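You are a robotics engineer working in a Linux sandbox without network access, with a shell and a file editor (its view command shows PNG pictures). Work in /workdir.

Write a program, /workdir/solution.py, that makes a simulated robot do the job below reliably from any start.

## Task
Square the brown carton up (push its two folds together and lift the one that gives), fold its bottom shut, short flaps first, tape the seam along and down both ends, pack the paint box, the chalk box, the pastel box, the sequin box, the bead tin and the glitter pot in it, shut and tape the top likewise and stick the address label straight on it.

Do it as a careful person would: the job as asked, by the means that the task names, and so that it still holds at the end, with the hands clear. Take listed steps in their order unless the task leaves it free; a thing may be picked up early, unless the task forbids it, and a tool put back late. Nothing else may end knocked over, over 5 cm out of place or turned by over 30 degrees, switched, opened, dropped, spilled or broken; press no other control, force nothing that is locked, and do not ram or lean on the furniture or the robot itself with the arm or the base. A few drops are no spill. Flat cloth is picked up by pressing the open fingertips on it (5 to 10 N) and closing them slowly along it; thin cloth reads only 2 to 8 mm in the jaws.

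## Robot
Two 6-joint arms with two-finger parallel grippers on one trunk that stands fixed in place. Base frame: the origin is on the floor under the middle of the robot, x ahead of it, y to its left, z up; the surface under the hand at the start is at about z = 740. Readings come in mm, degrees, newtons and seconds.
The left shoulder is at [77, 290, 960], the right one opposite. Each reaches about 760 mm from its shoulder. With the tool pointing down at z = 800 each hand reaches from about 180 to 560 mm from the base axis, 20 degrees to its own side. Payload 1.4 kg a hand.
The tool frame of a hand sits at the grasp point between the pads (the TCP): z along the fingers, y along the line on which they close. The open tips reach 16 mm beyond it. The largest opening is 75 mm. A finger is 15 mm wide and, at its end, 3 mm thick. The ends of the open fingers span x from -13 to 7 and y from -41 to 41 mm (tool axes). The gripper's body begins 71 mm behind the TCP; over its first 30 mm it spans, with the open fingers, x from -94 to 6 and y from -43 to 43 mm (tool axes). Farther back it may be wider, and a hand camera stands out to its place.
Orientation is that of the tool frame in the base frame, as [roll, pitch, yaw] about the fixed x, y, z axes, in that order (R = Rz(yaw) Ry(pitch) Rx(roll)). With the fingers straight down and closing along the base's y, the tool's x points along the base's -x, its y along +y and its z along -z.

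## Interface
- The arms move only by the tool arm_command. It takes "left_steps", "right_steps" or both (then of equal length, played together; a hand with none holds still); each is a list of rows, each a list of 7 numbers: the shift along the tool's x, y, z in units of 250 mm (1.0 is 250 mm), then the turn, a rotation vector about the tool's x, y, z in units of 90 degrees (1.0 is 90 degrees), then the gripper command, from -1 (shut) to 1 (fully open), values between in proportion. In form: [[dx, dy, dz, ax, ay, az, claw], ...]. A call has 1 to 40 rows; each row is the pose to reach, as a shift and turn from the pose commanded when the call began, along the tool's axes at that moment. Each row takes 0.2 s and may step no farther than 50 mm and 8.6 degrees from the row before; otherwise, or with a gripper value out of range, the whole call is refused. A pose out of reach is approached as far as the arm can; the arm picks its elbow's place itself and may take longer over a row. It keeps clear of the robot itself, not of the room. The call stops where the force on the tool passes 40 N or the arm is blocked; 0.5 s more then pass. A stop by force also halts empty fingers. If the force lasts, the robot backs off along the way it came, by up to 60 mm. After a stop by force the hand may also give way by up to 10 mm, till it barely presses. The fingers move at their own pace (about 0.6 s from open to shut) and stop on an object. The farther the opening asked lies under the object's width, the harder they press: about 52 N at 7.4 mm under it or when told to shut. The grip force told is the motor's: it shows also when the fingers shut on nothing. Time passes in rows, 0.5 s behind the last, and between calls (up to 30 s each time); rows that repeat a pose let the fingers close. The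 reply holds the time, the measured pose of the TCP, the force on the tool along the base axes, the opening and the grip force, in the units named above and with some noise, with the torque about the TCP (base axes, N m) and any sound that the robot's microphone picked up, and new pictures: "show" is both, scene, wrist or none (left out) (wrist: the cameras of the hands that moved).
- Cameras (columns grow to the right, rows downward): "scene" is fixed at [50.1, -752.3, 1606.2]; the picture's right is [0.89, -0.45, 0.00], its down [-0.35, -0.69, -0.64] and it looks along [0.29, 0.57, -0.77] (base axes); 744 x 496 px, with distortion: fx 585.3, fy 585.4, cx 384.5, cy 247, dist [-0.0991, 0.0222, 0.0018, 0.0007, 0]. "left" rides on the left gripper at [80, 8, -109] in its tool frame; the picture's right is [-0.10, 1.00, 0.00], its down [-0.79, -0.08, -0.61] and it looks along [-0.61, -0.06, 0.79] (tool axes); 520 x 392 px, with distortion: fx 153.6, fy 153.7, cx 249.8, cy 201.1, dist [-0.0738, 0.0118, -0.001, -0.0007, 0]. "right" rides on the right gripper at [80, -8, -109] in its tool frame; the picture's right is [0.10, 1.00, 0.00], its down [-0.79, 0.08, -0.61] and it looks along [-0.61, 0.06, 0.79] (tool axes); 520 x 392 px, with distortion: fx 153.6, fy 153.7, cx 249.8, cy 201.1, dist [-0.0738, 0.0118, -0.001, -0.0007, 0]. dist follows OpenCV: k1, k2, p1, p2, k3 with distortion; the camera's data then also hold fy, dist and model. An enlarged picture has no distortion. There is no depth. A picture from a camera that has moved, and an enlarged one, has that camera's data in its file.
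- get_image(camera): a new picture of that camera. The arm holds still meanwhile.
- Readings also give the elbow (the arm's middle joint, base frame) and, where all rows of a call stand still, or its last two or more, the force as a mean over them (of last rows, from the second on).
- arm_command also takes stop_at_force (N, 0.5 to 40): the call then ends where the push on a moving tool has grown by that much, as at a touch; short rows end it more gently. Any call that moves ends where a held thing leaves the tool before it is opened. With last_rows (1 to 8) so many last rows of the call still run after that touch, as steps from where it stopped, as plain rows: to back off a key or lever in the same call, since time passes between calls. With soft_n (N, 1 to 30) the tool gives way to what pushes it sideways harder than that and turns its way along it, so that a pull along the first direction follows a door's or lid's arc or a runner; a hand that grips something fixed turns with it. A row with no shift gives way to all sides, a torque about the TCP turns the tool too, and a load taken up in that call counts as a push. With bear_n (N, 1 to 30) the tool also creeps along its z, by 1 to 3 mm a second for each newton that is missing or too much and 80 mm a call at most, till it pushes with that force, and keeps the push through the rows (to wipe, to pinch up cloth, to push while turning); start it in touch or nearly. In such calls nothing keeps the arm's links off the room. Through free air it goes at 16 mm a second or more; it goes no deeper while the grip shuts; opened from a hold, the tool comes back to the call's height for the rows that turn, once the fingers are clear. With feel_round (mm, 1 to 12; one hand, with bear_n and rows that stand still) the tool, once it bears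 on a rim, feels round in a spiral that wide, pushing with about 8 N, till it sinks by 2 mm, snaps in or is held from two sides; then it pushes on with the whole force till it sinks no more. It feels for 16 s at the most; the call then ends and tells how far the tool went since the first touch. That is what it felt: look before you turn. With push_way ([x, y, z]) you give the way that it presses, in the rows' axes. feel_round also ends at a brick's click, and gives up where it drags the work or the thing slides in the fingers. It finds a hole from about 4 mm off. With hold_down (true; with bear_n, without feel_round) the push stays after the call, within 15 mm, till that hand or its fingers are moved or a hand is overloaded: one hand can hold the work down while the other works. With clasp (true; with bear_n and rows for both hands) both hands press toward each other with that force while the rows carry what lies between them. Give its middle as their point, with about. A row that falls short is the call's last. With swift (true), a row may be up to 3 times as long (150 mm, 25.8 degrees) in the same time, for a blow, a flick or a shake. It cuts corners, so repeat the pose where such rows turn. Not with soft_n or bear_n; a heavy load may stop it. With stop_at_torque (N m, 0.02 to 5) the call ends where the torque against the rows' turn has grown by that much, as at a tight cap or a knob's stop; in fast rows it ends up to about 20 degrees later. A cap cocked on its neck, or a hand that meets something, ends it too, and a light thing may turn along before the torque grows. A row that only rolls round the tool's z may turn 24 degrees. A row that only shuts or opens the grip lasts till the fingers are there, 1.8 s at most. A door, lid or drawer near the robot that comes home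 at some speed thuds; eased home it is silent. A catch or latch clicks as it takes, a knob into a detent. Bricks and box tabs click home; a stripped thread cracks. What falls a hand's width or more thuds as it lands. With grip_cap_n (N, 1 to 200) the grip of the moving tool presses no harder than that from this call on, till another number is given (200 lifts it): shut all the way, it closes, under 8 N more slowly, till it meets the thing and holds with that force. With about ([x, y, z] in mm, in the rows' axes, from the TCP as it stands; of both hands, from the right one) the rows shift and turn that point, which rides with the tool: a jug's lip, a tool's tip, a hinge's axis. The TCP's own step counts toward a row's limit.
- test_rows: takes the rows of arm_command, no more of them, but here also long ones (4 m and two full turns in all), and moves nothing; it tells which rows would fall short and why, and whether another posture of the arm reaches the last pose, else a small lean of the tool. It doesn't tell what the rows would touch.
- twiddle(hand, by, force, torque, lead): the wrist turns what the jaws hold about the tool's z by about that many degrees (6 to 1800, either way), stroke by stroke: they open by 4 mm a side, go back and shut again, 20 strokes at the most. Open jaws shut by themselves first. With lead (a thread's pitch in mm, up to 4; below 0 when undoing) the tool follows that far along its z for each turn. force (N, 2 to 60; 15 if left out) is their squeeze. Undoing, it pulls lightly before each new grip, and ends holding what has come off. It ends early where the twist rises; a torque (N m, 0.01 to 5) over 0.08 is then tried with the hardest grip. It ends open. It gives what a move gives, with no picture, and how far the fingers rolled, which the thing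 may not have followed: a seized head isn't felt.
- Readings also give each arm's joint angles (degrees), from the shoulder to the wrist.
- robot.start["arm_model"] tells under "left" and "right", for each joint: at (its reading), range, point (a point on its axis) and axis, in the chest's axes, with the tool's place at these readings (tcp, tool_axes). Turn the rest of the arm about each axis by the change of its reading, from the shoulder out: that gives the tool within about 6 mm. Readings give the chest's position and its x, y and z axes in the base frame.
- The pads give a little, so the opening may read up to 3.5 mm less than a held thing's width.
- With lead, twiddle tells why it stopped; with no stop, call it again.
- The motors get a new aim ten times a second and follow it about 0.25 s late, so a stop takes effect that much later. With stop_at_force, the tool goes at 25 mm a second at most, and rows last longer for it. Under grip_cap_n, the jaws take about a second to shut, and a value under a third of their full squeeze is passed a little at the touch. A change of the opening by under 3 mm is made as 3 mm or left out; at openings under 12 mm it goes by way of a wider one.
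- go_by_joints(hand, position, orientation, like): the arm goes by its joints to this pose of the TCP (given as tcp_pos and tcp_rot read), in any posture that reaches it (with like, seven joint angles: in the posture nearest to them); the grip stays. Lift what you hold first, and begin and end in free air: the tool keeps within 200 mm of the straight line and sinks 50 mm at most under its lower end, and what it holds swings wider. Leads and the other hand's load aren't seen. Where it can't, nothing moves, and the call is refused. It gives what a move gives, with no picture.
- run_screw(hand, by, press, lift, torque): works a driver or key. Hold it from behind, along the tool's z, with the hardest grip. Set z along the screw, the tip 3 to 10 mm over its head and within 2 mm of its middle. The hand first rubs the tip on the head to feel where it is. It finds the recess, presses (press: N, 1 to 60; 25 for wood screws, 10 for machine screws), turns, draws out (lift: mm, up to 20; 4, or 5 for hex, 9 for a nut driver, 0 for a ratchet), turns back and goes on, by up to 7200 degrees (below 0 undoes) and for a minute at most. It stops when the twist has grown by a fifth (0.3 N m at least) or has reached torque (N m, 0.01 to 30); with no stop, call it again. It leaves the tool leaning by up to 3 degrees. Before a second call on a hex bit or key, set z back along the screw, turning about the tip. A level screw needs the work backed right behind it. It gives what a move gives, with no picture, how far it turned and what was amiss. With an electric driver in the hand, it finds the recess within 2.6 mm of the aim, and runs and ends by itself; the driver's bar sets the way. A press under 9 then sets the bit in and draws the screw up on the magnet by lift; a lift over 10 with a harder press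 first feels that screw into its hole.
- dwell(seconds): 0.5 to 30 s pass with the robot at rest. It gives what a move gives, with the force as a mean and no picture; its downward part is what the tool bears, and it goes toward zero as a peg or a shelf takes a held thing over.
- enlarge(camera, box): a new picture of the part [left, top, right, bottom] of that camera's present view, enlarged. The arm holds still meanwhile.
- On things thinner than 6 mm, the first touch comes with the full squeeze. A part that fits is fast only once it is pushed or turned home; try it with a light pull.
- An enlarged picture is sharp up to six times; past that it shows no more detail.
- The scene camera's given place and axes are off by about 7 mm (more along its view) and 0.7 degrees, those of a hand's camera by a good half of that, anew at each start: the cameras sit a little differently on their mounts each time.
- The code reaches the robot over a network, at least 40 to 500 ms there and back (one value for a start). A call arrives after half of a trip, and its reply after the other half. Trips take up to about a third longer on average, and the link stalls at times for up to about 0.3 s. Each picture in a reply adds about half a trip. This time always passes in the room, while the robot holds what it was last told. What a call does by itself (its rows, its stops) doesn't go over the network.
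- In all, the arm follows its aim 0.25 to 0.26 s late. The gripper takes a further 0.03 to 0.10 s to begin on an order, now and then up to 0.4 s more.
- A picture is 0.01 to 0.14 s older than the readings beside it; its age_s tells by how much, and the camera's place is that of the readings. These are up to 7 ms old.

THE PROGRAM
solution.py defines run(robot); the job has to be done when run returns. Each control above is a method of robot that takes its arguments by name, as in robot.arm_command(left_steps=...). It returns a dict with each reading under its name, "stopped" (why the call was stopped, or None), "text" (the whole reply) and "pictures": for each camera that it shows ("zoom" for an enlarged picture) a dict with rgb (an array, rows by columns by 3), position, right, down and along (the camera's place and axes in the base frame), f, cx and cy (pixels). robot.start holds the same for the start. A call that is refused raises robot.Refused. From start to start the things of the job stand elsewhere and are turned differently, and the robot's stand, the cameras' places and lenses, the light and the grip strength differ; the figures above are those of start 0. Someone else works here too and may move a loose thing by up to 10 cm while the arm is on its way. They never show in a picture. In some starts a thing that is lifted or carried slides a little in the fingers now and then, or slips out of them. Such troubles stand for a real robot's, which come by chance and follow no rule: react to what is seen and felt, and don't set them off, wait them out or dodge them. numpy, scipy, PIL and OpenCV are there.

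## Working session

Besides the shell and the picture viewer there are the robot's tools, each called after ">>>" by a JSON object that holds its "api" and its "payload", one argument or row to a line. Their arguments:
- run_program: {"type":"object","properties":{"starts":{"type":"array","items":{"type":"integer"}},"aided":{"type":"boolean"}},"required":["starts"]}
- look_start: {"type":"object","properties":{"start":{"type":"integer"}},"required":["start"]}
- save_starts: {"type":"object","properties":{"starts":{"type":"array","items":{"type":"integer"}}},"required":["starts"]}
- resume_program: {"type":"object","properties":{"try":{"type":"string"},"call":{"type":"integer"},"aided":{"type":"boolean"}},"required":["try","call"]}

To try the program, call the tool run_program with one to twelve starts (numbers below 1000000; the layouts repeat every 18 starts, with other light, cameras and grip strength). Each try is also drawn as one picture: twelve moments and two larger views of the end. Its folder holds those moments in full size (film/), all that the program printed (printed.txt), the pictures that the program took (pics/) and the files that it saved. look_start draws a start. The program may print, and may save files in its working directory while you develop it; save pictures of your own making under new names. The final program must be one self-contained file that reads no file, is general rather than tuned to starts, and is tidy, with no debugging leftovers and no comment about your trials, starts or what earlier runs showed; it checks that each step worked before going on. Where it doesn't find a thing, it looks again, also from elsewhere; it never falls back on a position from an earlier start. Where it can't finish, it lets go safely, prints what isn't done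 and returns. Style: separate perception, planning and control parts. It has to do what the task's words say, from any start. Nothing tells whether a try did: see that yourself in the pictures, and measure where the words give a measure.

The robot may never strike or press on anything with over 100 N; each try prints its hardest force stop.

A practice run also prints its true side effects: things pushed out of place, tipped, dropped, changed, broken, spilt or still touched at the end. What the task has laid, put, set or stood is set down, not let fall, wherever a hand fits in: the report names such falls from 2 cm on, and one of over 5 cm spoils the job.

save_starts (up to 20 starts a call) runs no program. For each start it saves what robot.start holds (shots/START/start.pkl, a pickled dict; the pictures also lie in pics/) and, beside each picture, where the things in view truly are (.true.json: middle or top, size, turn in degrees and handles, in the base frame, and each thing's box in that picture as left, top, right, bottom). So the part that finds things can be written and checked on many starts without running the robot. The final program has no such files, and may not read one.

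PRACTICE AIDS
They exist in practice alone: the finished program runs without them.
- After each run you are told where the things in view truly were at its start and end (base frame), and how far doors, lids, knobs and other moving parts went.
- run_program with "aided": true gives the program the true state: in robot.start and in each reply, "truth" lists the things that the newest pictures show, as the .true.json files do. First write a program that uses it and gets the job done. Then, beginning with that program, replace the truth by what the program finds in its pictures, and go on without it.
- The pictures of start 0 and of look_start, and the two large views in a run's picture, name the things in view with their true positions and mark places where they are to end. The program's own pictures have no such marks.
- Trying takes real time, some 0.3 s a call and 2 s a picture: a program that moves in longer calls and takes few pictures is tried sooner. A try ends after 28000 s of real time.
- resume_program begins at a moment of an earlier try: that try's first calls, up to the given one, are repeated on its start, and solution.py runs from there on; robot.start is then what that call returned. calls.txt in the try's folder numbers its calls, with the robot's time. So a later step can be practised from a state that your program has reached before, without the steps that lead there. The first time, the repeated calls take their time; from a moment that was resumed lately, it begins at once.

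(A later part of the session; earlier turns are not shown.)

```bash
cd /workdir && cat m/e_plan.py m/e_plan2.py
```

```text
# ====================================================================================================== planning
class Path(namedtuple('Path', 'poses wrenches')):
    """Tool poses, each with the force and torque (N m, about the TCP) that the tool is to exert there."""

    @classmethod
    def through(cls, poses, force=(0, 0, 0), at=FINGERTIP):
        poses = np.reshape(poses, (-1, 4, 4))
        force = np.broadcast_to(np.asarray(force, float), (len(poses), 3))
        return cls(poses, np.hstack([force, np.cross(rotate(poses, at), force) / 1000]))

    def then(self, other):
        return Path(np.concatenate([self.poses, other.poses]), np.concatenate([self.wrenches, other.wrenches]))

    def part(self, first, last=None):
        return Path(self.poses[first:last], self.wrenches[first:last])

    def divided(self, counts):
        """The same path with each leg cut into so many steps."""
        legs = [(k, np.arange(1, n + 1) / n) for k, n in enumerate(counts)]
        poses = [between(*self.poses[k:k + 2], share) for k, share in legs]
        wrenches = [self.wrenches[k] + np.outer(share, self.wrenches[k + 1] - self.wrenches[k]) for k, share in legs]
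        return self.part(0, 1).then(Path(np.concatenate(poses), np.concatenate(wrenches)))


Load = namedtuple('Load', 'balls centre weight width')  # what a hand holds, in its tool frame
NO_LOAD = Load(np.zeros((0, 4)), np.zeros(3), 0.0, 0.0)


class Gauge:
    """Measures how far an arm stays from the things, from the robot and from the other arm, less an allowance."""

    def __init__(self, hand, carried, boxes, other, touching):
        self.hand, self.carried, self.boxes, self.other = hand, carried, boxes, other
        self.first = TIP_BALLS if touching else 0

    def __call__(self, q):
        centres, radii = arm_balls(self.hand, q, self.carried)
        near = centres[..., self.first:, :]
        padded = radii[self.first:] + np.minimum(0.04 * norm(near - centres[..., :1, :]), 12)
        low, high = near.reshape(-1, 3).min(0), near.reshape(-1, 3).max(0)
        free = near[..., 2] - TABLE
        for box in self.boxes:
            corners = box.corners().reshape(-1, 3)
            if np.all(corners.min(0) < high + 80) and np.all(corners.max(0) > low - 80):
                free = np.minimum(free, box.distance(near))
        for box in TRUNK_BOXES:
            free[..., :-UPPER_ARM_BALLS] = np.minimum(free[..., :-UPPER_ARM_BALLS], box.distance(near[..., :-UPPER_ARM_BALLS, :]) - 12)
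        free = (free - padded).min(-1)
        n, m = len(self.carried), FOREARM_BALLS + UPPER_ARM_BALLS - 2
        own = self.apart((centres[..., :n, :], radii[:n]), (centres[..., -m:, :], radii[-m:]))
        free = np.minimum(free, own - 8)
        return free if self.other is None else np.minimum(free, self.from_other(q))

    def from_other(self, q):
        return self.apart(arm_balls(self.hand, q, self.carried), self.other) - 20

    @staticmethod
    def apart(some, others):
        (a, ra), (b, rb) = some, others
        squares = (a * a).sum(-1)[..., :, None] + (b * b).sum(-1)[..., None, :] - 2 * a @ np.swapaxes(b, -1, -2)
        return (np.sqrt(np.maximum(squares, 0)) - ra[:, None] - rb).min((-1, -2))


class Planner:
    """Finds tool poses, and ways between them, that the arms reach without touching anything."""
    ROOM = 4.0  # degrees to be left to the joints' ends

    def __init__(self, arms):
        self.arms, self.obstacles = arms, {}

    def boxes(self, without):
        return [box for name, some in self.obstacles.items() if name not in without for box in some]

    def gauge(self, hand, opening=None, touching=False, without=(), boxes=(), other=True):
        """`other`: the other arm as it stands (True), not at all (None), or at all of given tool poses."""
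        arm, second = self.arms[hand], self.arms[OTHER[hand]]
        if other is not None:
            poses = second.goal[None] if other is True else other
            centres, radii = arm_balls(second.hand, inverse(second.hand, poses)[0], second.balls())
            other = centres.reshape(-1, 3), np.tile(radii, len(poses))
        return Gauge(hand, arm.balls(opening, loaded=not touching), list(boxes) + self.boxes(without), other, touching)

    def choose(self, gauge, build, centre, spread, cost=None, rounds=5):
        """The parameters near `centre` whose poses, build(parameters)[:, waypoint], are easiest; and the margin left."""
        centre, spread = np.asarray(centre, float), np.asarray(spread, float)

        def margins(tried):
            poses = build(tried)
            q, room = inverse(gauge.hand, poses)
            return room.min(-1) - self.ROOM, gauge(q).min(-1), poses

        def merit(tried):
            room, free, poses = margins(tried)
            ease = sum(4 * np.minimum(m, 0) + 6 * np.tanh(np.maximum(m, 0) / 8) for m in (room, free))
            return ease - (((tried - centre) / spread) ** 2).sum(-1) - (cost(poses) if cost else 0)

        best, _ = search(merit, centre, spread, rounds)
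        return best, min(float(m[0]) for m in margins(best[None])[:2])

    def solve(self, gauge, build, centre, spread, what, cost=None, least=-3.0):
        """The easiest parameters and their poses; raises Trouble if even they leave too little room."""
        for widen in (1, 2):
            best, margin = self.choose(gauge, build, centre, widen * np.asarray(spread, float), cost, 3 + widen * len(centre) // 2)
            if margin >= least:
                return best, build(best[None])[0]
        raise Trouble(f'the {gauge.hand} arm has no room to {what}')

    def viewpoint(self, hand, points, sight, spread=(20, 10, 40, 50), gauge=None):
        """A tool pose from which the camera sees these points; `sight` is heading, downward pitch, distance and roll."""
        gauge = gauge or self.gauge(hand)
        middle = (points.min(0) + points.max(0)) / 2

        def build(p):
            axes = tool_axes(p[:, [0, 1, 3]])
            return pose(middle - p[:, 2:3] * axes[..., 2], axes @ rot(EY, p[:, 4]))[:, None] @ pose(-eye_of(hand))

        def hidden(poses):
            T = poses[:, 0]
            rays = apply_each(inv(T), points) - eye_of(hand)
            outside = (np.abs(heading(rays[..., [2, 0]]) + 38) > 49) | (np.abs(heading(rays[..., [2, 1]])) > 50)
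            blocked = covered(rays, gauge.carried[:-CAMERA_BALLS, :3] - eye_of(hand), gauge.carried[:-CAMERA_BALLS, 3])
            sight_lines = points + np.linspace(0.1, 0.7, 7)[:, None, None, None] * (apply(T, eye_of(hand))[:, None] - points)
            blocked |= (TRUNK_BOXES[0].distance(sight_lines.reshape(-1, 3)).reshape(sight_lines.shape[:3]) < 5).any(0)
            if gauge.other is not None:
                blocked |= covered(rays, apply_each(inv(T), gauge.other[0]) - eye_of(hand), gauge.other[1])
            return 30 * (outside | blocked).mean(-1)

        best, margin = self.choose(gauge, build, (*sight, 8), (*spread, 10), hidden)
        if margin < -2:
            raise Trouble('no place to look from')
        return build(best[None])[0, 0]

    def route(self, hand, goal, gauge=None):
        """Tool poses that lead from where the hand is to `goal`, straight in the joints or by way of two postures; or None."""
        gauge = gauge or self.gauge(hand)
        ends = np.stack([self.arms[hand].goal, goal])
        q_ends, rooms = inverse(hand, ends)
        free_ends, random = gauge(q_ends), np.random.default_rng(1)
        share = np.linspace(0, 1, 11)[1:, None]
        for attempt in range(10):
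            if attempt == 0:
                vias = between_postures(q_ends, vec(1, 2)[None] / 3)
            else:
                back = backed(ends, random.uniform(0, 30 * attempt, (50, 2)))
                moved = shifted(back, random.normal(0, 12 * attempt, (50, 2, 3)) + EZ * random.uniform(0, 60 + 30 * attempt, (50, 2, 1)))
                vias = inverse(hand, moved)[0]
                vias += (vias[:, ::-1] - vias) * random.uniform(0, 0.6, (50, 2, 6)) * (random.random((50, 2, 1)) < 0.5)
                vias = np.clip(vias, JOINT_RANGE[:, 0] + 8, JOINT_RANGE[:, 1] - 8)
            stops = np.concatenate([np.broadcast_to(q_ends[0], vias[:, :1].shape), vias, np.broadcast_to(q_ends[1], vias[:, :1].shape)], 1)
            q = (stops[:, :-1, None] + share * np.diff(stops, axis=1)[:, :, None]).reshape(len(stops), -1, 6)
            distances, angles = gap(forward(hand, q)[..., None, :, :], ends)
            wanted = 32 - 2 * attempt
            needed = np.minimum(wanted, (free_ends - 1.5 + wanted / 130 * (distances + angles)).min(-1))
            good = np.all((gauge(q) >= needed) & (joint_room(q) >= min(self.ROOM, *rooms) - 1), -1)
            if good.any():
                lengths = np.abs(np.diff(stops, axis=1) * (2, 2, 2, 1, 1, 0.5)).max(-1).sum(-1)
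                return forward(hand, paced(hand, stops[np.argmin(np.where(good, lengths, np.inf))]))
        return None

    def way_out(self, hand):
        """The freest of some short straight ways from where the hand is."""
        tool = self.arms[hand].tool
        level = vec(cos(np.arange(0, 360, 60)), sin(np.arange(0, 360, 60)), 0)
        directions = unit(np.vstack([EZ, -tool[:3, 2], EZ - tool[:3, 2], level + EZ, level + 0.2 * EZ]))
        ways = shifted(tool, directions[:, None] * vec(15, 35, 70)[:, None])
        q, room = inverse(hand, ways)
        free = np.minimum(self.gauge(hand)(q), 25) + 3 * np.minimum(room, 0)
        return ways[np.argmax(free.sum(-1) + 10 * directions[:, 2])]


def covered(rays, centres, radii):
    """Which of the rays from the origin meet a ball before their end."""
    along = unit(rays) @ np.swapaxes(centres, -1, -2)
    inside = (centres * centres).sum(-1)[..., None, :] - along ** 2 < radii ** 2
    return np.any(inside & (along > 0) & (along < norm(rays)[..., None]), -1)


def between_postures(q, share):
    return q[0] + share[..., None] * (q[1] - q[0])


def paced(hand, stops, step=32.0, turn=6.5):
    """Postures along the straight lines between these, a row apart."""
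    q = np.concatenate([between_postures(stops[k:k + 2], np.linspace(0, 1, 30)) for k in range(len(stops) - 1)])
    poses = forward(hand, q)
    distances, angles = gap(poses[:-1], poses[1:])
    rows = np.r_[0, np.cumsum(np.maximum(distances / step, angles / turn) + 1e-6)]
    marks = np.linspace(0, rows[-1], int(rows[-1]) + 2)[1:]
    return np.stack([np.interp(marks, rows, joint) for joint in q.T], -1)


def blend(knots, marks, places):
    """Knots (stack, knot, value), given at `marks`, interpolated at `places`."""
    return np.einsum('kw,nkc->nwc', [np.interp(places, marks, one) for one in np.eye(len(marks))], knots)


def grid(xs, ys, zs):
    return np.array(list(itertools.product(xs, ys, zs)), float)


def clearance(points, boxes):
    """The least distance from the points of each shape in a stack to any of the boxes."""
    return np.min([box.distance(points).min(-1) for box in boxes], 0)


# ------------------------------------------------------------------------------------------- squaring the carton up
FLAT, AJAR = 6.0, 22.0  # the shears under which the tube counts as flat, and under which it has to be lifted by its fold
STOP_UNTIL = 104.0  # the shear up to which the left fold is held


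def swing_room(frames):
    """How far a tube at these frames stays from the robot's trunk while it is squared up."""
    corners = grid((-ON_FLAPS, ON_FLAPS), (-LENGTH / 2 - WIDTH + 10, LENGTH / 2 + WIDTH * 0.72), (0,))
    return apply_each(frames, corners)[..., 0].min(-1) - TRUNK_BOXES[0].corners()[..., 0].max()


def plan_tube_place(planner, tube):
    """The nearest place where the tube has room to be squared up, and to which it can be slid past the other things."""
    boxes = planner.boxes(['gun', 'carton'])
    here, face = flat_place(tube.frame), grid(np.linspace(-ON_FLAPS, ON_FLAPS, 10), np.linspace(-LENGTH / 2 - WIDTH, LENGTH / 2, 14), (5,))

    def merit(p):
        halfway, there = (clearance(apply_each(lying(here + share * (p - here)), face), boxes) for share in (0.5, 1))
        return (2 * np.minimum(swing_room(lying(p)), 30) + 2 * np.minimum(halfway, 20) + 2 * np.minimum(there, 20) + 0.5 * np.minimum(there, 50)
                - 0.2 * norm((p - here) * (1, 1, 4)))

    return lying(search(merit, here + (50, 0, 0), vec(30, 30, 8))[0])


def plan_stop(planner, tube, upright):
    """The left tips over the table next to the left fold, on it, and out of the leaning tube's way.

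    The flat tube gives only if `upright` tips meet it between its two layers, so their foremost corner is to be at that height.
    """
    points = vec(0, LENGTH / 2 + 4, 0) + vec(0, (25, 0, 40), (70, 0, 50))

    def cost(poses):
        corners = rotate(inv(tube.frame) @ poses[:, :1], TIP_CORNERS)
        foremost = np.exp(-corners[..., 1])
        return 3 * np.abs((foremost * corners[..., 2]).sum(-1) / foremost.sum(-1) - corners[..., 2].min(-1) - 2.6) * upright

    def build(p):
        return tube.frame @ tip_at(points, leaning(p[:, None]))

    gauge = planner.gauge('left', 0, touching=True, other=None)
    return planner.solve(gauge, build, (8, -32 if upright else -48, 0), (14, 6 if upright else 4, 18), 'hold the left fold', cost)[1]


def plan_lift(planner, tube, force):
    """The right tips over the table, on it, at the right fold, and then lifting that along its arc: poses, and forces from the fold on.

    The push grows to `force` with the fold just off the table. From there on it presses along the wall and keeps the tube down.
    """
    flat = tube.shear < FLAT
    shears = np.minimum((2 if flat else tube.shear) + vec(0, 7, 7, 7, 7, 13, 22, 32, 44, 58, 72, 86, 100), 102)
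    folds = vec(0, -LENGTH / 2 - WIDTH * cos(shears), WIDTH * sin(shears) - (0 if flat else 6))
    points = np.vstack([vec(0, folds[0, 1] + vec(-30, -14), (folds[0, 2] + 55, 0)), folds])
    along = np.minimum(vec(9, 9, 18, force - 4, force, 19, 12, 9, 8, 8, 8, 8, 8), force if flat else 8)
    opening = np.interp(shears, (9, 25, 90), (1, 2.5, 3.5))
    forces = along[:, None] * vec(0, cos(shears), -sin(shears)) + opening[:, None] * vec(0, sin(shears), cos(shears))
    gauge = planner.gauge('right', 0, touching=True, without=['carton'], other=None)
    poses = planner.solve(gauge, lambda p: tube.frame @ tip_at(points, leaning(p[:, None])), (5, 15, 0), (14, 2, 8), 'lift the right fold')[1]
    return poses, rotate(tube.frame, forces)


def plan_shear(planner, tube, shears, opening):
    """The right tips coming up to the right wall and pushing it through these angles: poses and forces.

    Past square, open fingers lie astride the wall's upper crease and press the tube onto the table, so that it cannot slide.
    """
    shears = np.r_[shears[0], shears[0], shears]
    pitch = np.maximum(shears / 2, 25)
    below = np.clip(opening / 2 / sin(shears / 2), 18, 48)
    points = apply(Tube(tube.frame, shears).short_wall(-1), vec(0, below - WIDTH, -3))
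    points += rotate(tube.frame, vec(0, sin(pitch), cos(pitch)) * opening / 2)
< truncated lines 276-333 >
...out=['carton'], boxes=carton.wall_boxes() + others + [carton.flap_box(k, angles)], other=None)
    poses = planner.solve(gauge, build, np.zeros(9), (16, 9, 25) * 3, 'fold a flap')[1]
    return poses, -flaps[:, :3, 1] * (crease_torque(angles) / radii)[:, None]


def plan_pinch(planner, hand, moving, k, along, other=None):
    """How a hand pinches the upright long flap k of a moving carton, near this place along the seam.

    Gives the merit of that, and the poses: above the flap, on it along the way, and above it.
    """
    above, options = vec(60, *np.zeros(len(moving.frame) - 2), 60), []
    gauge = planner.gauge(hand, 40, touching=True, without=['carton'], boxes=moving.boxes(), other=other)
    for way in (0, 180):
        def build(p, way=way):
            return raised(moving.flap(k) @ pose(vec(np.clip(p[:, :1], -100, 100), 0, FLAP - 10), leaning(vec(p[:, 1:], 0, way))), above)

        best, margin = planner.choose(gauge, build, (along * (2 - k), 0), (40, 20))
        options.append((min(margin, 12) - 0.05 * norm(best - (along * (2 - k), 0)), build(best[None])[0]))
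    return max(options, key=lambda option: option[0])


def plan_turn(planner, carton, goal):
    """A hand that takes the carton to this frame by a long flap, and its poses."""
    moving = carton._replace(frame=between(carton.frame, goal, np.r_[0, np.linspace(0, 1, 7), 1]))
    options = [(*plan_pinch(planner, hand, moving, k, 0), hand) for hand, k in itertools.product(HANDS, (1, 3))]
    merit, poses, hand = max(options, key=lambda option: option[0])
    if merit < -5:
        raise Trouble('neither arm has room to turn the carton')
    return hand, poses


def plan_unskew(planner, carton, overshoot):
    """Both hands' poses as each holds a long flap and they shear the carton past square and back to it."""
    skews = carton.skew * vec(1, 1, 0.5, 0, 0, 0, 0) - np.sign(carton.skew) * overshoot * vec(0, 0, 0, 0, 1, 0, 0)
    moving, options = carton._replace(frame=np.tile(carton.frame, (len(skews), 1, 1)), skew=skews), []
    for k in (1, 3):
        merit, left = plan_pinch(planner, 'left', moving, k, 70)
        second_merit, right = plan_pinch(planner, 'right', moving, 4 - k, -70, left)
        options.append((min(merit, second_merit), {'left': left, 'right': right}))
    merit, plans = max(options, key=lambda option: option[0])
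    if merit < -8:
        raise Trouble('the arms have no room to square the standing carton')
    return plans


def plan_seam_hold(planner, carton, first):
    """The left hand's open fingers over both long flaps, then pressing them from the angle `first` to flat; with openings and forces."""
    angles = np.r_[first, np.linspace(first, 90, 6)]
    radius = max(70.0, (WIDTH / 2 + 3 - FULL_OPENING / 2) / sin(first))
    radii = np.interp(angles, (first, 90), (radius, 70))
    points = apply(inv(carton.frame) @ carton.flap(3, angles), vec(0, 4, radii))
    openings = np.minimum(2 * points[:, 0], FULL_OPENING)
    points = vec(0, 10, points[:, 2] + 45 * (np.arange(7) == 0))

    def build(p):
        return carton.frame @ tip_at(points, tool_axes(vec(p[:, :1], blend(p[:, 1:, None], (45, 90), angles)[..., 0], 0)))

    gauge = planner.gauge('left', FULL_OPENING, touching=True, without=['carton'], boxes=carton.wall_boxes(), other=None)
    poses = planner.solve(gauge, build, (-88, 50, 60), (3, 6, 6), 'hold the seam')[1]
    return poses, openings, 2 * crease_torque(angles) * 1.1 / radii * sin(angles)


def plan_press(planner, hand, frame, points, angles, other=None, without=()):
    """Closed fingertips that reach these points of a frame, and the places above them, in one posture near `angles`."""
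    points = np.asarray(points, float)
    places = np.concatenate([points + 35 * EZ, points])
    gauge = planner.gauge(hand, 0, touching=True, without=without, other=other)
    poses = planner.solve(gauge, lambda p: frame @ tip_at(places, tool_axes(p[:, None])), angles, (20, 6, 30), 'press on the carton', least=-12)[1]
    return poses[len(points):]


def plan_drag(planner, frame, goal, points):
    """Both hands' poses with their tips on these two points of a thing, on its way from one frame to the other."""
    frames = between(frame, goal, np.linspace(0, 1, 7))
    left = plan_press(planner, 'left', pose(), apply(frames, points[0]), (-60, 55, 0), None, ['carton'])
    return {'left': left, 'right': plan_press(planner, 'right', pose(), apply(frames, points[1]), (45, 55, 0), left, ['carton'])}


# ------------------------------------------------------------------------------------------------------ the tape gun
TAPING_GRIP, TURNING_GRIP = vec(-192, -2, 3, 180), vec(-190, -2, 10, 0)
UPRIGHT, LEANING = 88.0, 40.0  # the handle's slope at the first and at the last end of the seam
DOWN_THE_ENDS = 48.0


def gun_load(grip):
    local = inv(gun_grip(grip))
    return Load(np.column_stack([apply_each(local, GUN_BALLS[:, :3]), GUN_BALLS[:, 3]]), apply(local, GUN_CENTRE), GUN_WEIGHT, 22.0)


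def taping_pose(carton, y, z, slope):
    """The gun's frame with its roller across the seam at y, z from the middle of the carton's top."""
    x = -vec(0, cos(slope), sin(slope))
    return carton.frame @ pose(vec(0, y, carton.top + np.asarray(z, float)), aim(np.broadcast_to(-EX, x.shape), x))


def slope_at(y):
    return np.interp(y, (-76, 95), (UPRIGHT, LEANING))


def taping_yaw(carton, station):
    """How the carton has to stand for the gun to pass between the left arm and the robot's trunk."""
    return 47.0 if carton.middle == ON_FLAPS else float(np.interp(station[0], (390, 425), (32, 39)))


def plan_gun_grasp(planner, gun, grip):
    """The easiest grip near this one for the lying gun, and the margin that it leaves."""
    def build(p):
        return raised(gun @ gun_grip(grip + p * (0, 0, 1, 0))[:, None], vec(70, 0))

    best, margin = planner.choose(planner.gauge('right', 50, touching=True, without=['gun'], other=None), build, (0,), (1.5,), rounds=2)
    return grip + best * vec(0, 0, 1, 0), margin


def plan_gun_place(planner, gun, keep_clear):
    """A place near this one where the lying gun can be taken with either grip."""
    gauge = planner.gauge('right', 50, touching=True, without=['gun', 'carton'], other=None)
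    boxes = keep_clear + planner.boxes(['gun', 'carton'])
    handle, balls = pose((TAPING_GRIP[0], 32.5, 0)), GUN_BALLS[:, :3]
    rightmost = apply_each(gun, balls)[:, 1].min()

    def frames(p):
        return lying(p, GUN_LYING) @ inv(handle)

    def build(p):
        return raised(frames(p)[:, None] @ gun_grip([TAPING_GRIP, TURNING_GRIP] * 2), vec(0, 0, 70, 70))

    def cost(poses):
        points = apply_each(poses[:, 0] @ inv(gun_grip(TAPING_GRIP)), balls)
        free = np.min([(box.distance(points) - GUN_BALLS[:, 3]).min(-1) for box in boxes], 0)
        return np.maximum(25 - free, 0) + 0.5 * np.maximum(rightmost - 70 - points[..., 1].min(-1), 0)

    here = flat_place(gun @ handle)
    return frames(planner.solve(gauge, build, here + (0, 0, 25), (40, 40, 30), 'turn the tape gun', cost, 0)[0])


# ---------------------------------------------------------------------------------------------------- the goods
# The goods go in two piles, to either side of the seam and clear of the short flaps' swing.
PILES = {1: ('paint box', 'sequin box', 'bead tin'), -1: ('chalk box', 'pastel box', 'glitter pot')}
Pick = namedtuple('Pick', 'here there grip width margin')  # the tool at both ends and in the good's frame; the width it holds


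def packed_pose(carton, good, tilt=0.0):
    """Where a good belongs in the carton; tilted inward about its lower edge, it leaves the hand room at the wall."""
    side, names = next((side, names) for side, names in PILES.items() if good.name in names)
    below = names[:names.index(good.name)]
    height = 2 * CARD + sum(other.size[2] for other in GOODS if other.name in below)
    edge = pose(side * good.size[1] / 2 * EY)
    return carton.frame @ level_pose(side * (37 - len(below)), 0, height, 90) @ turned(edge, EX, -side * tilt) @ inv(edge)


def good_load(good, pick):
    length, width, height = good.size
    centres = vec(np.linspace(-1, 1, 3) * (length - width + 20) / 2, 0, height / 2)
    return Load(np.column_stack([apply_each(inv(pick.grip), centres), np.full(3, width / 2 + 2)]), np.zeros(3), 0.6, pick.width)


def plan_pick(planner, good, frame, destination, freely=False):
    """How the left hand takes a good to its destination.

    A box may be taken either way round and a round good from any side; the fingers lean only along the faces that they hold.
    With `freely` they may lean far, and a little sideways, which tips the good as they shut; and it may land turned.
    """
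    length, width, height = good.size
    options = []
    for here, there in itertools.product(range(0, 360, 90 if good.round or (freely and length < 65) else 180), (0, 180)):
        across = length if here % 180 else width
        slide = 0 if good.round or here % 180 else (length - 45) / 3

        def grips(p, here=here, across=across, slide=slide):
            sideways = np.clip(p[..., 4], -12, 12) * freely
            tips = np.maximum(0.3 * height, 3 + (across + 20) / 2 * np.abs(sin(sideways)))
            point = vec(np.clip(p[..., 0], -slide, slide), 0, FINGERTIP[2] + tips)
            return [level_pose(0, 0, 0, here + good.round * p[..., 2])] + [pose(point, leaning(vec(p[..., 1], s, 0))) for s in (sideways, 0)]

        def build(p, there=there, grips=grips):
            turn, taken, held = grips(p)
            start, end = frame @ turn @ taken, turned(destination, EZ, there + p[:, 3]) @ held
            return np.stack([start, backed(start, 70), end, raised(end, 60 if freely else 35)], 1)

        gauge = planner.gauge('left', across + 14, touching=True, without=[good.name, 'packed'], other=None)
        best, margin = planner.choose(gauge, build, np.zeros(5), (8, 30, 30, 50, 4) if freely else (8, 6, 30, 2, 1), rounds=5)
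        turn, _, held = grips(best)
        options.append(Pick(*build(best[None])[0, [0, 2]], turn @ held, across, margin))
    return max(options, key=lambda pick: min(pick.margin, 6) - 5 * norm(pick.here[:2, 2]))


def plan_way_in(planner, pick, carton):
    """Poses from over the upright flaps down to just over the good's place; high up, the hand has to lean outward."""
    heights = np.linspace(TABLE + carton.middle + ON_FLAPS + 22 - (pick.there @ inv(pick.grip))[2, 3], 30, 7)
    outward = unit(place_of(pick.there)[:2] - shoulder('left')[:2])

    def build(p):
        knots = np.concatenate([np.zeros((len(p), 1, 4)), p.reshape(-1, 2, 4)], 1)
        k = blend(knots, heights[[-1, 3, 0]], heights)
        return pose(place_of(pick.there) + vec(k[..., 0], k[..., 1], heights), rot(EY, -k[..., 2]) @ rot(EX, k[..., 3]) @ pick.there[:3, :3])

    centre = np.r_[0, 0, 6 * outward, 0, 0, 18 * outward]
    return planner.solve(planner.gauge('left', pick.width + 7, other=None), build, centre, (10, 10, 6, 6, 20, 20, 12, 12), 'reach into the carton', least=-10)[1]


# ---------------------------------------------------------------------------------------------------- the label
LABEL_FROM_SEAM, LABELLING_YAW, LABEL_PINCH = 41.0, -25.0, -53.0
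LAYING = vec((-43, -43, -46, -51), (95, 45, 30, 15), (5, 5, 10, 24))  # the tool's x, z and pitch as the label comes down


def label_tool(label, x, z, pitch, roll):
    """The right tool lying on its side, in line with the label."""
    return label @ pose(vec(x, 0, z), tool_axes(vec(0, pitch, roll)))


def label_load(roll):
    centres = vec((-20, 15, 15, 45, 45), (0, 20, -20, 20, -20), (0, -10, -10, -28, -28))
    return Load(np.column_stack([apply_each(inv(label_tool(pose(), LABEL_PINCH, 0, 0, roll)), centres), np.full(5, 22)]), np.zeros(3), 0.01, 0.0)


def labelling_place(station, label):
    """Where the carton leaves the right hand room at the feeder."""
    return level_pose(station[0], max(station[1], label[1, 3] + 300, -60), TABLE, LABELLING_YAW)


def label_place(carton, side=1):
    """Where the label belongs: along the seam, on the far flap. Side -1 is the near flap."""
    return carton.frame @ level_pose(side * LABEL_FROM_SEAM, 0, carton.top, 90)


def plan_label_pinch(planner, label, place):
    """The right hand's roll, and its poses: before the label's free end, at it, and with the label lifted off."""
    options = []
    for roll in (90, -90):
        def build(p, roll=roll):
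            pitch = np.clip(p, 3, 35)
            back = vec(50, 0, 0)
            return label_tool(label, LABEL_PINCH - back * cos(pitch), back * sin(pitch) + vec(0, 0, 70), pitch, roll)

        gauge = planner.gauge('right', 30, touching=True, without=['feeder'], other=None)
        best, margin = planner.choose(gauge, build, (8,), (12,), rounds=3)
        room = inverse('right', label_tool(place, *LAYING.T, roll))[1].min() - planner.ROOM
        options.append((min(margin, room, 6) - 0.1 * best[0], roll, build(best[None])[0]))
    merit, roll, poses = max(options, key=lambda option: option[0])
    if merit < -9:
        raise Trouble('the right arm has no room to take the label')
    return roll, poses


# ------------------------------------------------------------------------------------------------- places to work at
def plan_station(planner, sheet):
    """Where the carton is to stand while it is worked on."""
    places = vec(min(sheet[0, 3] - 148, 425), np.arange(-120, -39, 10), TABLE + 10)
    goods = [box for good in GOODS for box in planner.obstacles[good.name]]
    free = np.minimum(clearance(places[:, None], goods), 185) + 0.5 * np.minimum(clearance(places[:, None], planner.obstacles['gun']), 300)
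    return places[np.argmax(free - 0.1 * np.abs(places[:, 1] + 100)), :2]


def packing_place(station, sheet):
    """The station, or a place nearer to the robot, where the left hand reaches upright into the carton."""
    x, y, _ = shoulder('left')
    return vec(np.clip(x + np.sqrt(485 ** 2 - (y - station[1]) ** 2), sheet[0, 3] - 330, station[0]), station[1])


def plan_aside(planner, carton, point):
    """A free place near the standing carton that is farther from this point."""
    frames = shifted(carton.frame, grid(range(-30, 61, 15), range(-75, 1, 15), (0,)))
    shell = grid((-WIDTH / 2, 0, WIDTH / 2), np.linspace(-LENGTH / 2, LENGTH / 2, 5), (10, 100, 190))
    free = clearance(apply_each(frames, shell), planner.boxes(['carton', 'packed']) + TRUNK_BOXES)
    return frames[np.argmax(5 * np.minimum(free, 25) + norm(place_of(frames) - point))]


def plan_staging(planner, good):
    """A free place near the left arm for a good that lies too far away to be taken upright."""
    places = np.array([(x, y, TABLE + 10) for x in range(330, 520, 20) for y in range(130, 400, 20)], float)
    free = clearance(places[:, None], planner.boxes([good.name]))
    place = places[np.argmax(np.minimum(free, 110) - 0.1 * norm(places[:, :2] - (430, 270)))]
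    return level_pose(*place[:2], TABLE, 0)
```

```bash
cd /workdir && cat m/g_job.py m/f_control.py
```

```text
# ======================================================================================================= the job
def block(low, high):
    return Box.spanning(pose(), low, high)


def spread_out(points, factor):
    return points.mean(0) + (points - points.mean(0)) * factor


def outline(boxes):
    return np.concatenate(corners_of(boxes))


class Hands:
    """Free-air moves and looks: planning and control put together."""

    def __init__(self, robot):
        self.rig = Rig(robot)
        self.arms = self.rig.arms
        self.planner = Planner(self.arms)
        self.obstacles = self.planner.obstacles

    def move(self, paths, **options):
        stopped = self.rig.move(paths, **options)
        if stopped:
            raise Trouble(f'a move was stopped: {stopped}')

    def go(self, hand, poses, opening=None, **gauge_options):
        """Takes the hand through free air to a pose, or to the first of several. An idle arm that is in their way is parked."""
        arm, second, poses = self.arms[hand], self.arms[OTHER[hand]], np.reshape(poses, (-1, 4, 4))
        if arm.adrift:
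            self.rig.anchor(hand)
        goal, widest = poses[0], max(arm.opening, opening or 0)
        gauge = self.planner.gauge(hand, widest, **gauge_options)
        way = None if second.idle and gauge.from_other(inverse(hand, poses)[0]).min() < 0 else self.planner.route(hand, goal, gauge)
        if way is None and second.idle:
            self.park(second.hand)
            way = self.planner.route(hand, goal, self.planner.gauge(hand, widest, **gauge_options))
        if way is None:
            raise Trouble(f'no free way for the {hand} arm')
        self.move({hand: way}, hold=1, opening=opening)
        self.rig.anchor(hand)

    def park(self, hand):
        way = self.planner.route(hand, tip_at(vec(290, 390 * SIDE[hand], 1060), tool_axes((15 * SIDE[hand], 70, 0))))
        if way is not None:
            self.move({hand: way})

    def check_grip(self, hand, width):
        if abs(self.arms[hand].opening - width + 1) > 4.5:
            raise Trouble(f'the {hand} hand does not hold what it should')

    def lift(self, hand, load, way):
        """Lifts what the fingers have gripped."""
        arm = self.arms[hand]
        arm.load, arm.way_back = load, shifted(arm.goal, (way, 0 * way))
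        self.move({hand: shifted(arm.goal, (way / 5, way))}, step=9, hold=1)

    def set_down(self, hand, tool, opening):
        """Lowers what the hand holds till the tool is at this pose, and opens the fingers."""
        self.move({hand: raised(tool, 12)}, step=10)
        self.arms[hand].load = NO_LOAD
        self.move({hand: raised(tool, -2)}, step=4, hold=2)
        self.rig.grip(hand, opening)

    def let_go(self):
        """Takes both hands off whatever they touch; what they still carry goes back to where it was taken."""
        for hand, arm in self.arms.items():
            if arm.opening < arm.load.width - 8:
                arm.load = NO_LOAD
            if arm.load.weight or arm.opening < arm.asked_opening + 1.5:
                self.rig.move({hand: self.planner.way_out(hand)}, step=12, hold=1)
            else:
                self.rig.move({hand: arm.tool}, hold=1)
                self.rig.grip(hand, max(arm.opening + 14, 30))
                self.rig.move({hand: backed(arm.tool, 45)}, step=12)
                self.rig.move({hand: self.planner.way_out(hand)}, step=12, hold=1)
        for hand, arm in self.arms.items():
            if arm.load.weight:
                self.go(hand, arm.way_back)
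                self.set_down(hand, arm.way_back[1], arm.opening + 20)
                self.move({hand: arm.way_back[0]}, step=12)
            self.rig.grip(hand, 0)

    def view(self, hand, points, sight, **search_options):
        self.go(hand, self.planner.viewpoint(hand, points, sight, **search_options))
        return self.rig.look(hand, points)

    def view_from_above(self, hand, points, distance, attempt=0):
        """Each further attempt looks from another side."""
        facing = heading(points.mean(0) - vec(100, 330 * SIDE[hand], 0))
        turn, pitch, farther = ((0, 58, 1), (-30, 72, 1.15), (30, 48, 1.15), (0, 82, 1.3))[attempt % 4]
        return self.view(hand, points, (facing + turn * SIDE[hand], pitch, distance * farther, 0))

    def follow(self, targets, tolerance, **options):
        """Moves the hands through their targets (see Tracker.path), letting them catch up at each; tells how many they reached."""
        trackers, rows = [Tracker(self.arms[hand], gain=0.7) for hand in targets], list(zip(*targets.values()))
        for reached, row in enumerate(rows):
            for _ in range(5):
                self.move({t.arm.hand: t.path(*target) for t, target in zip(trackers, row)}, **options)
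                error = max([tracker.learn() for tracker in trackers])
                if error < 5:
                    break
            if error > tolerance:
                return reached
        return len(rows)


class Bench(Hands):
    """Keeps track of where the things are. Each see_ method looks, again and from elsewhere if need be."""
    ATTEMPTS = 4

    def __init__(self, robot):
        super().__init__(robot)
        self.sheet = self.tube = self.carton = self.gun = self.label = None
        self.goods = {}

    def look_for_sheet(self, hand, guess):
        """A view of the whole sheet from this hand, and the sheet's frame in it. `guess` is a frame, or None."""
        region = np.vstack([grid((520, 700), (-420, -100, 300), (TABLE,)), grid((660, 840), (-420, -100, 300), (1000,))])
        for pitch in (30, 36, 24, 45, 30):
            points = region if guess is None else spread_out(sheet_corners(guess), 1.3)
            sight = (0.6 * heading(points.mean(0) - shoulder(hand)), pitch, 560 if guess is None else 480, 0)
            view = self.view(hand, points, sight, spread=(12, 6, 40, 15))
            plane, share = find_sheet(view)
            if share > 0.88 and guess is not None:
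                return view, plane
            guess = plane if share > 0.65 else None
        raise Trouble('the instruction sheet was not found')

    def calibrate(self):
        """Measures the arms' errors by looking at the instruction sheet from many postures."""
        self.obstacles['unknown'] = [block((140, -900, TABLE), (1200, 900, 850))]
        self.obstacles['sheet'] = [block((490, -900, TABLE), (1200, 900, 1030))]
        sightings, target, plane = [], None, None
        for hand in ('right', 'left'):
            self.park(OTHER[hand])
            self.rig.grip(hand, 0)
            view, plane = self.look_for_sheet(hand, plane)
            self.obstacles['sheet'] = sheet_boxes(shifted(plane, -50 * EX))
            target = target or SheetPrint(view, plane)
            facing, own = heading(place_of(plane) - shoulder(hand)), [target.sighting(view, plane)]
            for turn, pitch, distance, roll in ((-25, 25, 330, 75), (20, 55, 330, 80), (0, 60, 300, 0), (-20, 55, 330, -80),
                                                (25, 20, 330, -70), (0, 12, 330, 20)):
                view = self.view(hand, sheet_corners(plane), (facing + turn, pitch, distance, roll), spread=(12, 8, 40, 20))
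                own.append(target.sighting(view, plane))
            own = [sighting for sighting in own if sighting]
            if len(own) < 4:
                raise Trouble(f'the {hand} camera saw too little of the instruction sheet')
            self.rig.lenses[hand].white = paper_white(own)
            sightings += own
        calibration, self.sheet, error = calibrate(sightings, plane)
        if error > 1.0:
            raise Trouble('the pictures of the instruction sheet do not agree')
        self.rig.recalibrate(calibration)
        self.obstacles['sheet'] = sheet_boxes(self.sheet)

    def hiders(self, *names):
        return corners_of([box for name in names for box in self.obstacles.get(name, [])])

    def see(self, what, hands, points, distance, find, least=0.55):
        """`find` gets views of these points; gives what it finds once the pictures agree with that."""
        for attempt in range(self.ATTEMPTS):
            area = spread_out(points, 1 + 0.4 * attempt)
            found = find([self.view_from_above(hand, area, distance, attempt) for hand in hands])
            if found.agreement >= least and found.shown >= 0.6:
                return found.value
        raise Trouble(f'{what} was not found')

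    def see_tube(self):
        points = grid((150, 600), (-400, 260), (TABLE,)) if self.tube is None else spread_out(outline(self.tube.boxes()), 1.25)
        self.set_tube(self.see('the carton', HANDS, points, 430, lambda views: find_tube(views, self.tube, self.hiders('gun'))))

    def set_tube(self, tube):
        self.tube, self.obstacles['carton'] = tube, tube.boxes()

    def around_carton(self):
        return spread_out(outline(self.carton._replace(flaps=np.minimum(self.carton.flaps, 40)).boxes()), 1.3)

    def view_along_seam(self, hand, pitch):
        return self.view(hand, self.around_carton(), (yaw_of(self.carton.frame) - 90 * SIDE[hand], pitch, 360, 0))

    def see_carton(self, hands=HANDS, low=None):
        """The hand named by `low` adds a low view along the seam. Only in that do the long flaps stand out, so a change of theirs calls for it."""
        points, views = self.around_carton(), [self.view_along_seam(low, 22)] if low else []
        found = self.see('the carton', hands, points, 420, lambda more: find_carton(views + more, self.carton, self.hiders('gun')))
        if low or np.abs(found.flaps - self.carton.flaps)[[1, 3]].max() < 20:
            return self.set_carton(found)
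        self.set_carton(self.carton._replace(frame=found.frame))
        self.see_carton(hands, 'left')

    def set_carton(self, carton):
        self.carton, self.obstacles['carton'] = carton, carton.boxes()

    def see_gun(self):
        if self.gun is None:
            self.set_gun(self.see('the tape gun', ['right'], grid((200, 650), (-600, -230), (TABLE,)), 430, find_gun, 0.3))
        points = spread_out(outline(gun_boxes(self.gun)), 1.3)
        self.set_gun(self.see('the tape gun', ['right'], points, 320, lambda views: find_gun(views, self.gun, self.hiders('carton'))))

    def set_gun(self, gun):
        self.gun, self.obstacles['gun'] = gun, gun_boxes(gun)

    def see_label(self):
        hiders = [sheet_corners(self.sheet)]
        if self.label is None:
            points = grid((530, 820), (-600, -220), (TABLE + 40,))
            self.label = self.see('the label', ['right'], points, 400, lambda views: find_label(views, None, hiders))
        points = spread_out(feeder_box(self.label).corners(), 1.8)
        self.label = self.see('the label', ['right'], points, 270, lambda views: find_label(views, self.label, hiders))
        self.obstacles['feeder'] = [feeder_box(self.label)]

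    def see_label_over_carton(self, guess, droop):
        views = []
        for attempt in range(self.ATTEMPTS):
            views.append(self.view_from_above('left', spread_out(label_corners(guess), 1.7), 260, attempt))
            found = find_label_over_carton(views, self.carton, guess, droop) if attempt else None
            say('   label', found and (flat_place(inv(guess) @ found.value), flat_place(found.value), found[1:]), self.rig.robot.fresh.get('address label'))
            if found and found.agreement > 0.5:
                return found.value
        raise Trouble('the label is not over the carton')

    def search_goods(self, goods):
        """Finds these goods roughly, anywhere on the table's left."""
        views, area = [], grid((190, 470, 750), (80, 300, 540), (TABLE,))
        for attempt in range(self.ATTEMPTS):
            views.append(self.view_from_above('left', spread_out(area, 1 + 0.5 * (attempt > 1)), 440, attempt))
            found = {good: find_good(views, good, hiders=self.hiders('carton') + [sheet_corners(self.sheet)]) for good in goods if attempt}
            for good in [good for good in found if found[good].agreement >= 0.25 and found[good].shown > 0.6]:
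                self.set_good(good, found[good].value)
                goods = [other for other in goods if other != good]
            if not goods:
                return
        raise Trouble(f'the {goods[0].name} was not found')

    def see_good(self, good):
        for attempt in range(self.ATTEMPTS):
            guess = self.goods[good]
            view = self.view_from_above('left', drum(guess, 110, 0, 30), 260, attempt)
            found = find_good([view], good, guess, 110, self.hiders('carton'))
            if found.agreement >= 0.33 and found.shown > 0.85:
                return self.set_good(good, found.value)
            self.search_goods([good])
        raise Trouble(f'the {good.name} was not seen well')

    def is_in_carton(self, good):
        place = packed_pose(self.carton, good)
        for pitch, reach in ((88, 12), (80, 110), (88, 110)):
            view = self.view('left', drum(place, 130, 0, 30), (-40, pitch, 320, 0), spread=(40, 5, 30, 50))
            found = find_good([view], good, place, reach)
            say('   packed', flat_place(inv(place) @ found.value), found[1:], _d(found.value, self.rig.robot.fresh.get(good.name)))
            if found.agreement >= 0.33 and np.all(np.abs(place_of(inv(self.carton.frame) @ found.value)[:2]) < (WIDTH / 2, LENGTH / 2)):
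                return True
        return False

    def set_good(self, good, frame):
        self.goods[good], self.obstacles[good.name] = frame, [good.box(frame)]

    def survey(self):
        self.see_tube()
        self.see_gun()
        self.see_label()
        self.search_goods(GOODS)
        self.obstacles['unknown'] = [block((0, 560, TABLE), (1200, 1200, 800)), block((0, -1200, TABLE), (1200, -640, 800))]


# ======================================================================================================= control
class Arm:
    """What is known of one arm. `tool` and `goal` are true poses; `read` and `sent` are in the motors' terms."""

    def __init__(self, hand):
        self.hand, self.load, self.wrench, self.adrift = hand, NO_LOAD, np.zeros(6), True
        self.q = self.read = self.tool = self.goal = self.sent = self.opening = self.asked_opening = self.force = self.way_back = None

    def balls(self, opening=None, loaded=True):
        own = hand_balls(self.opening if opening is None else opening)
        return np.vstack([own[:-CAMERA_BALLS], self.load.balls[:None if loaded else 0], own[-CAMERA_BALLS:]])

    @property
    def tip(self):
        return apply(self.tool, FINGERTIP)

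    @property
    def idle(self):
        return self.load.weight == 0 and not self.wrench.any() and self.opening < self.asked_opening + 1.2


class Rig:
    """Moves the arms along paths of true poses and forces, and takes pictures with their cameras."""
    MOST_ROWS, LONGEST_STEP, WIDEST_TURN = 40, 48.0, 8.3

    def __init__(self, robot):
        self.robot, self.calibration, self.heard = robot, Calibration(), ''
        self.arms = {hand: Arm(hand) for hand in HANDS}
        self.take_in(robot.start)
        self.lenses = {hand: Lens(robot.start['pictures'][hand], self.arms[hand].read) for hand in HANDS}
        for arm in self.arms.values():
            arm.goal, arm.sent, arm.asked_opening = arm.tool, arm.read, arm.opening

    def take_in(self, reply):
        for hand, arm in self.arms.items():
            if f'{hand}_tcp_pos' in reply:
                arm.read = pose(reply[f'{hand}_tcp_pos'], Rotation.from_euler('xyz', reply[f'{hand}_tcp_rot'], degrees=True).as_matrix())
                arm.q = inverse(hand, arm.read)[0]
                arm.tool = self.calibration.tool(hand, arm.q)
                arm.opening = float(reply[f'{hand}_opening'])
                arm.force = np.array(reply.get(f'{hand}_mean force', reply[f'{hand}_wrist_force']), float)
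        self.heard += ''.join(line for line in reply.get('text', '').splitlines() if line.startswith('heard'))
        misses = np.array(re.findall(r'short by ([\d.]+) mm and ([\d.]+) degrees', reply.get('text', '')), float)
        if 'out of reach' in reply.get('text', ''):
            for hand, arm in self.arms.items():
                arm.adrift |= f'{hand} hand out of reach' in reply['text']
            if not len(misses) or np.any(misses > (8, 3)):
                return reply.get('stopped') or 'out of reach'
        return reply.get('stopped')

    def recalibrate(self, calibration):
        self.calibration = calibration
        for hand, arm in self.arms.items():
            arm.tool = arm.goal = calibration.tool(hand, arm.q)

    def commands(self, hand, path):
        """The poses to ask for: beyond the path by as much as the soft joints give under its forces and the load."""
        load = self.arms[hand].load
        wrenches = path.wrenches + Path.through(path.poses, EZ * load.weight, load.centre).wrenches
        q, _ = self.calibration.readings(hand, path.poses)
        q = q + np.degrees(np.einsum('kij,kj->ki', jacobian(hand, q), wrenches) / STIFFNESS)
        return forward(hand, np.clip(q, JOINT_RANGE[:, 0] + (1, 1, 18, 1, 2, 1), JOINT_RANGE[:, 1] - (1, 1, 1, 1, 2, 1)))

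    def move(self, paths, step=33.0, turn=6.8, hold=0, opening=None, **options):
        """Plays paths of equal length, one a hand, and tells why that was stopped, or None."""
        def counts(paths, step, turn):
            gaps = [gap(path.poses[:-1], path.poses[1:]) for path in paths]
            return np.ceil(np.max([np.maximum(distances / step, angles / turn) for distances, angles in gaps], 0) + 1e-6).astype(int)

        def asked(hand):
            return Path.through(np.concatenate([self.arms[hand].sent[None], self.commands(hand, rows[hand].part(1))]))

        rows = {}
        for hand, path in paths.items():
            arm = self.arms[hand]
            rows[hand] = Path(arm.goal[None], arm.wrench[None]).then(path if isinstance(path, Path) else Path.through(path))
            if opening is not None:
                arm.asked_opening = opening
        cuts = counts([*rows.values(), *map(asked, rows)], 1.1 * step, 1.1 * turn)
        rows = {hand: path.divided(cuts) for hand, path in rows.items()}
        commands = {hand: asked(hand) for hand in rows}
        cuts = counts(commands.values(), self.LONGEST_STEP, self.WIDEST_TURN)
        order = np.r_[1:cuts.sum() + 1, [cuts.sum()] * hold].astype(int)
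        rows, commands = ({hand: path.divided(cuts) for hand, path in some.items()} for some in (rows, commands))
        for first in range(0, len(order), self.MOST_ROWS):
            some = order[first:first + self.MOST_ROWS]
            stopped = self.send({hand: path.poses[some] for hand, path in commands.items()}, options)
            for hand, path in rows.items():
                arm = self.arms[hand]
                if stopped:
                    arm.goal, arm.sent, arm.wrench, arm.adrift = arm.tool, arm.read, np.zeros(6), True
                else:
                    arm.goal, arm.sent, arm.wrench = path.poses[some[-1]], commands[hand].poses[some[-1]], path.wrenches[some[-1]]
            if stopped:
                return stopped
        return None

    def send(self, commands, options):
        steps = {}
        for hand, poses in commands.items():
            local = inv(self.arms[hand].sent) @ poses
            claw = np.full(len(poses), np.clip(2 * self.arms[hand].asked_opening / FULL_OPENING - 1, -1, 1))
            steps[f'{hand}_steps'] = np.column_stack([place_of(local) / 250, rotvec(local[:, :3, :3]) / 90, claw]).tolist()
        return self.take_in(self.robot.arm_command(**steps, **options))

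    def anchor(self, hand):
        """In free air: makes the robot's commanded pose the one that is meant, where a stop may have parted them."""
        arm = self.arms[hand]
        distance, angle = gap(arm.read, arm.sent)
        if arm.adrift or distance > 9 or angle > 3.5:
            sent = self.commands(hand, Path.through(arm.goal))[0]
            angles = Rotation.from_matrix(sent[:3, :3]).as_euler('xyz', degrees=True)
            try:
                arm.adrift = bool(self.take_in(self.robot.go_by_joints(hand=hand, position=place_of(sent).tolist(), orientation=angles.tolist())))
            except self.robot.Refused:
                return
            arm.sent = arm.read if arm.adrift else sent
            self.wait(0.6)

    def wait(self, seconds):
        self.take_in(self.robot.dwell(seconds=seconds))

    def grip(self, hand, opening, **options):
        """Sets the fingers and tells the opening that they come to."""
        arm = self.arms[hand]
        self.move({hand: Path(arm.goal[None], arm.wrench[None])}, hold=3, opening=opening, **options)
        return arm.opening

    def look(self, hand, points):
        """A picture from the hand's camera, enlarged to these points."""
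        lens, arm = self.lenses[hand], self.arms[hand]
        box = lens.box_around(apply_each(inv(arm.tool), points))
        picture = self.robot.enlarge(camera=hand, box=box)['pictures']['zoom']
        second = self.arms[OTHER[hand]]
        own = arm.balls(loaded=False)[:-CAMERA_BALLS]
        screens = [(apply_each(arm.tool, own[:, :3]), own[:, 3]),
                   arm_balls(second.hand, inverse(second.hand, second.tool)[0], second.balls(loaded=False))]
        return View(picture, hand, lens, self.calibration, screens)


class Tracker:
    """Keeps a point of a tool on its way against unknown forces, with a force that it sums up from the point's errors.

    Where the point presses on a surface, an error that way tells where the surface is, and the way is shifted instead.
    """

    def __init__(self, arm, point=FINGERTIP, gain=0.5, limit=7.0):
        self.arm, self.point, self.gain, self.limit = arm, point, gain, limit
        self.trim, self.shift, self.pressing, self.force = np.zeros((4, 3))

    def path(self, poses, force, pressing=(0, 0, 0)):
        """`pressing` is the direction in which the point presses on a surface, if it does. The trim turns with the force."""
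        self.trim = self.trim + np.cross(np.cross(unit(self.force), unit(force)), self.trim)
        self.pressing, self.force = unit(pressing), force
        self.trim = self.across(self.trim)
        return Path.through(shifted(poses, self.shift), force + self.trim, self.point)

    def across(self, v):
        return v - self.pressing * (self.pressing @ v)

    def learn(self):
        """Takes the present error into account and tells how large it is."""
        error = apply(self.arm.goal, self.point) - apply(self.arm.tool, self.point)
        push = self.gain * point_stiffness(self.arm.hand, self.arm.q, self.point) @ self.across(error)
        self.trim = capped(self.across(self.trim + push), self.limit)
        self.shift = capped(self.shift - 0.8 * (error - self.across(error)), 18)
        return norm(error)
```

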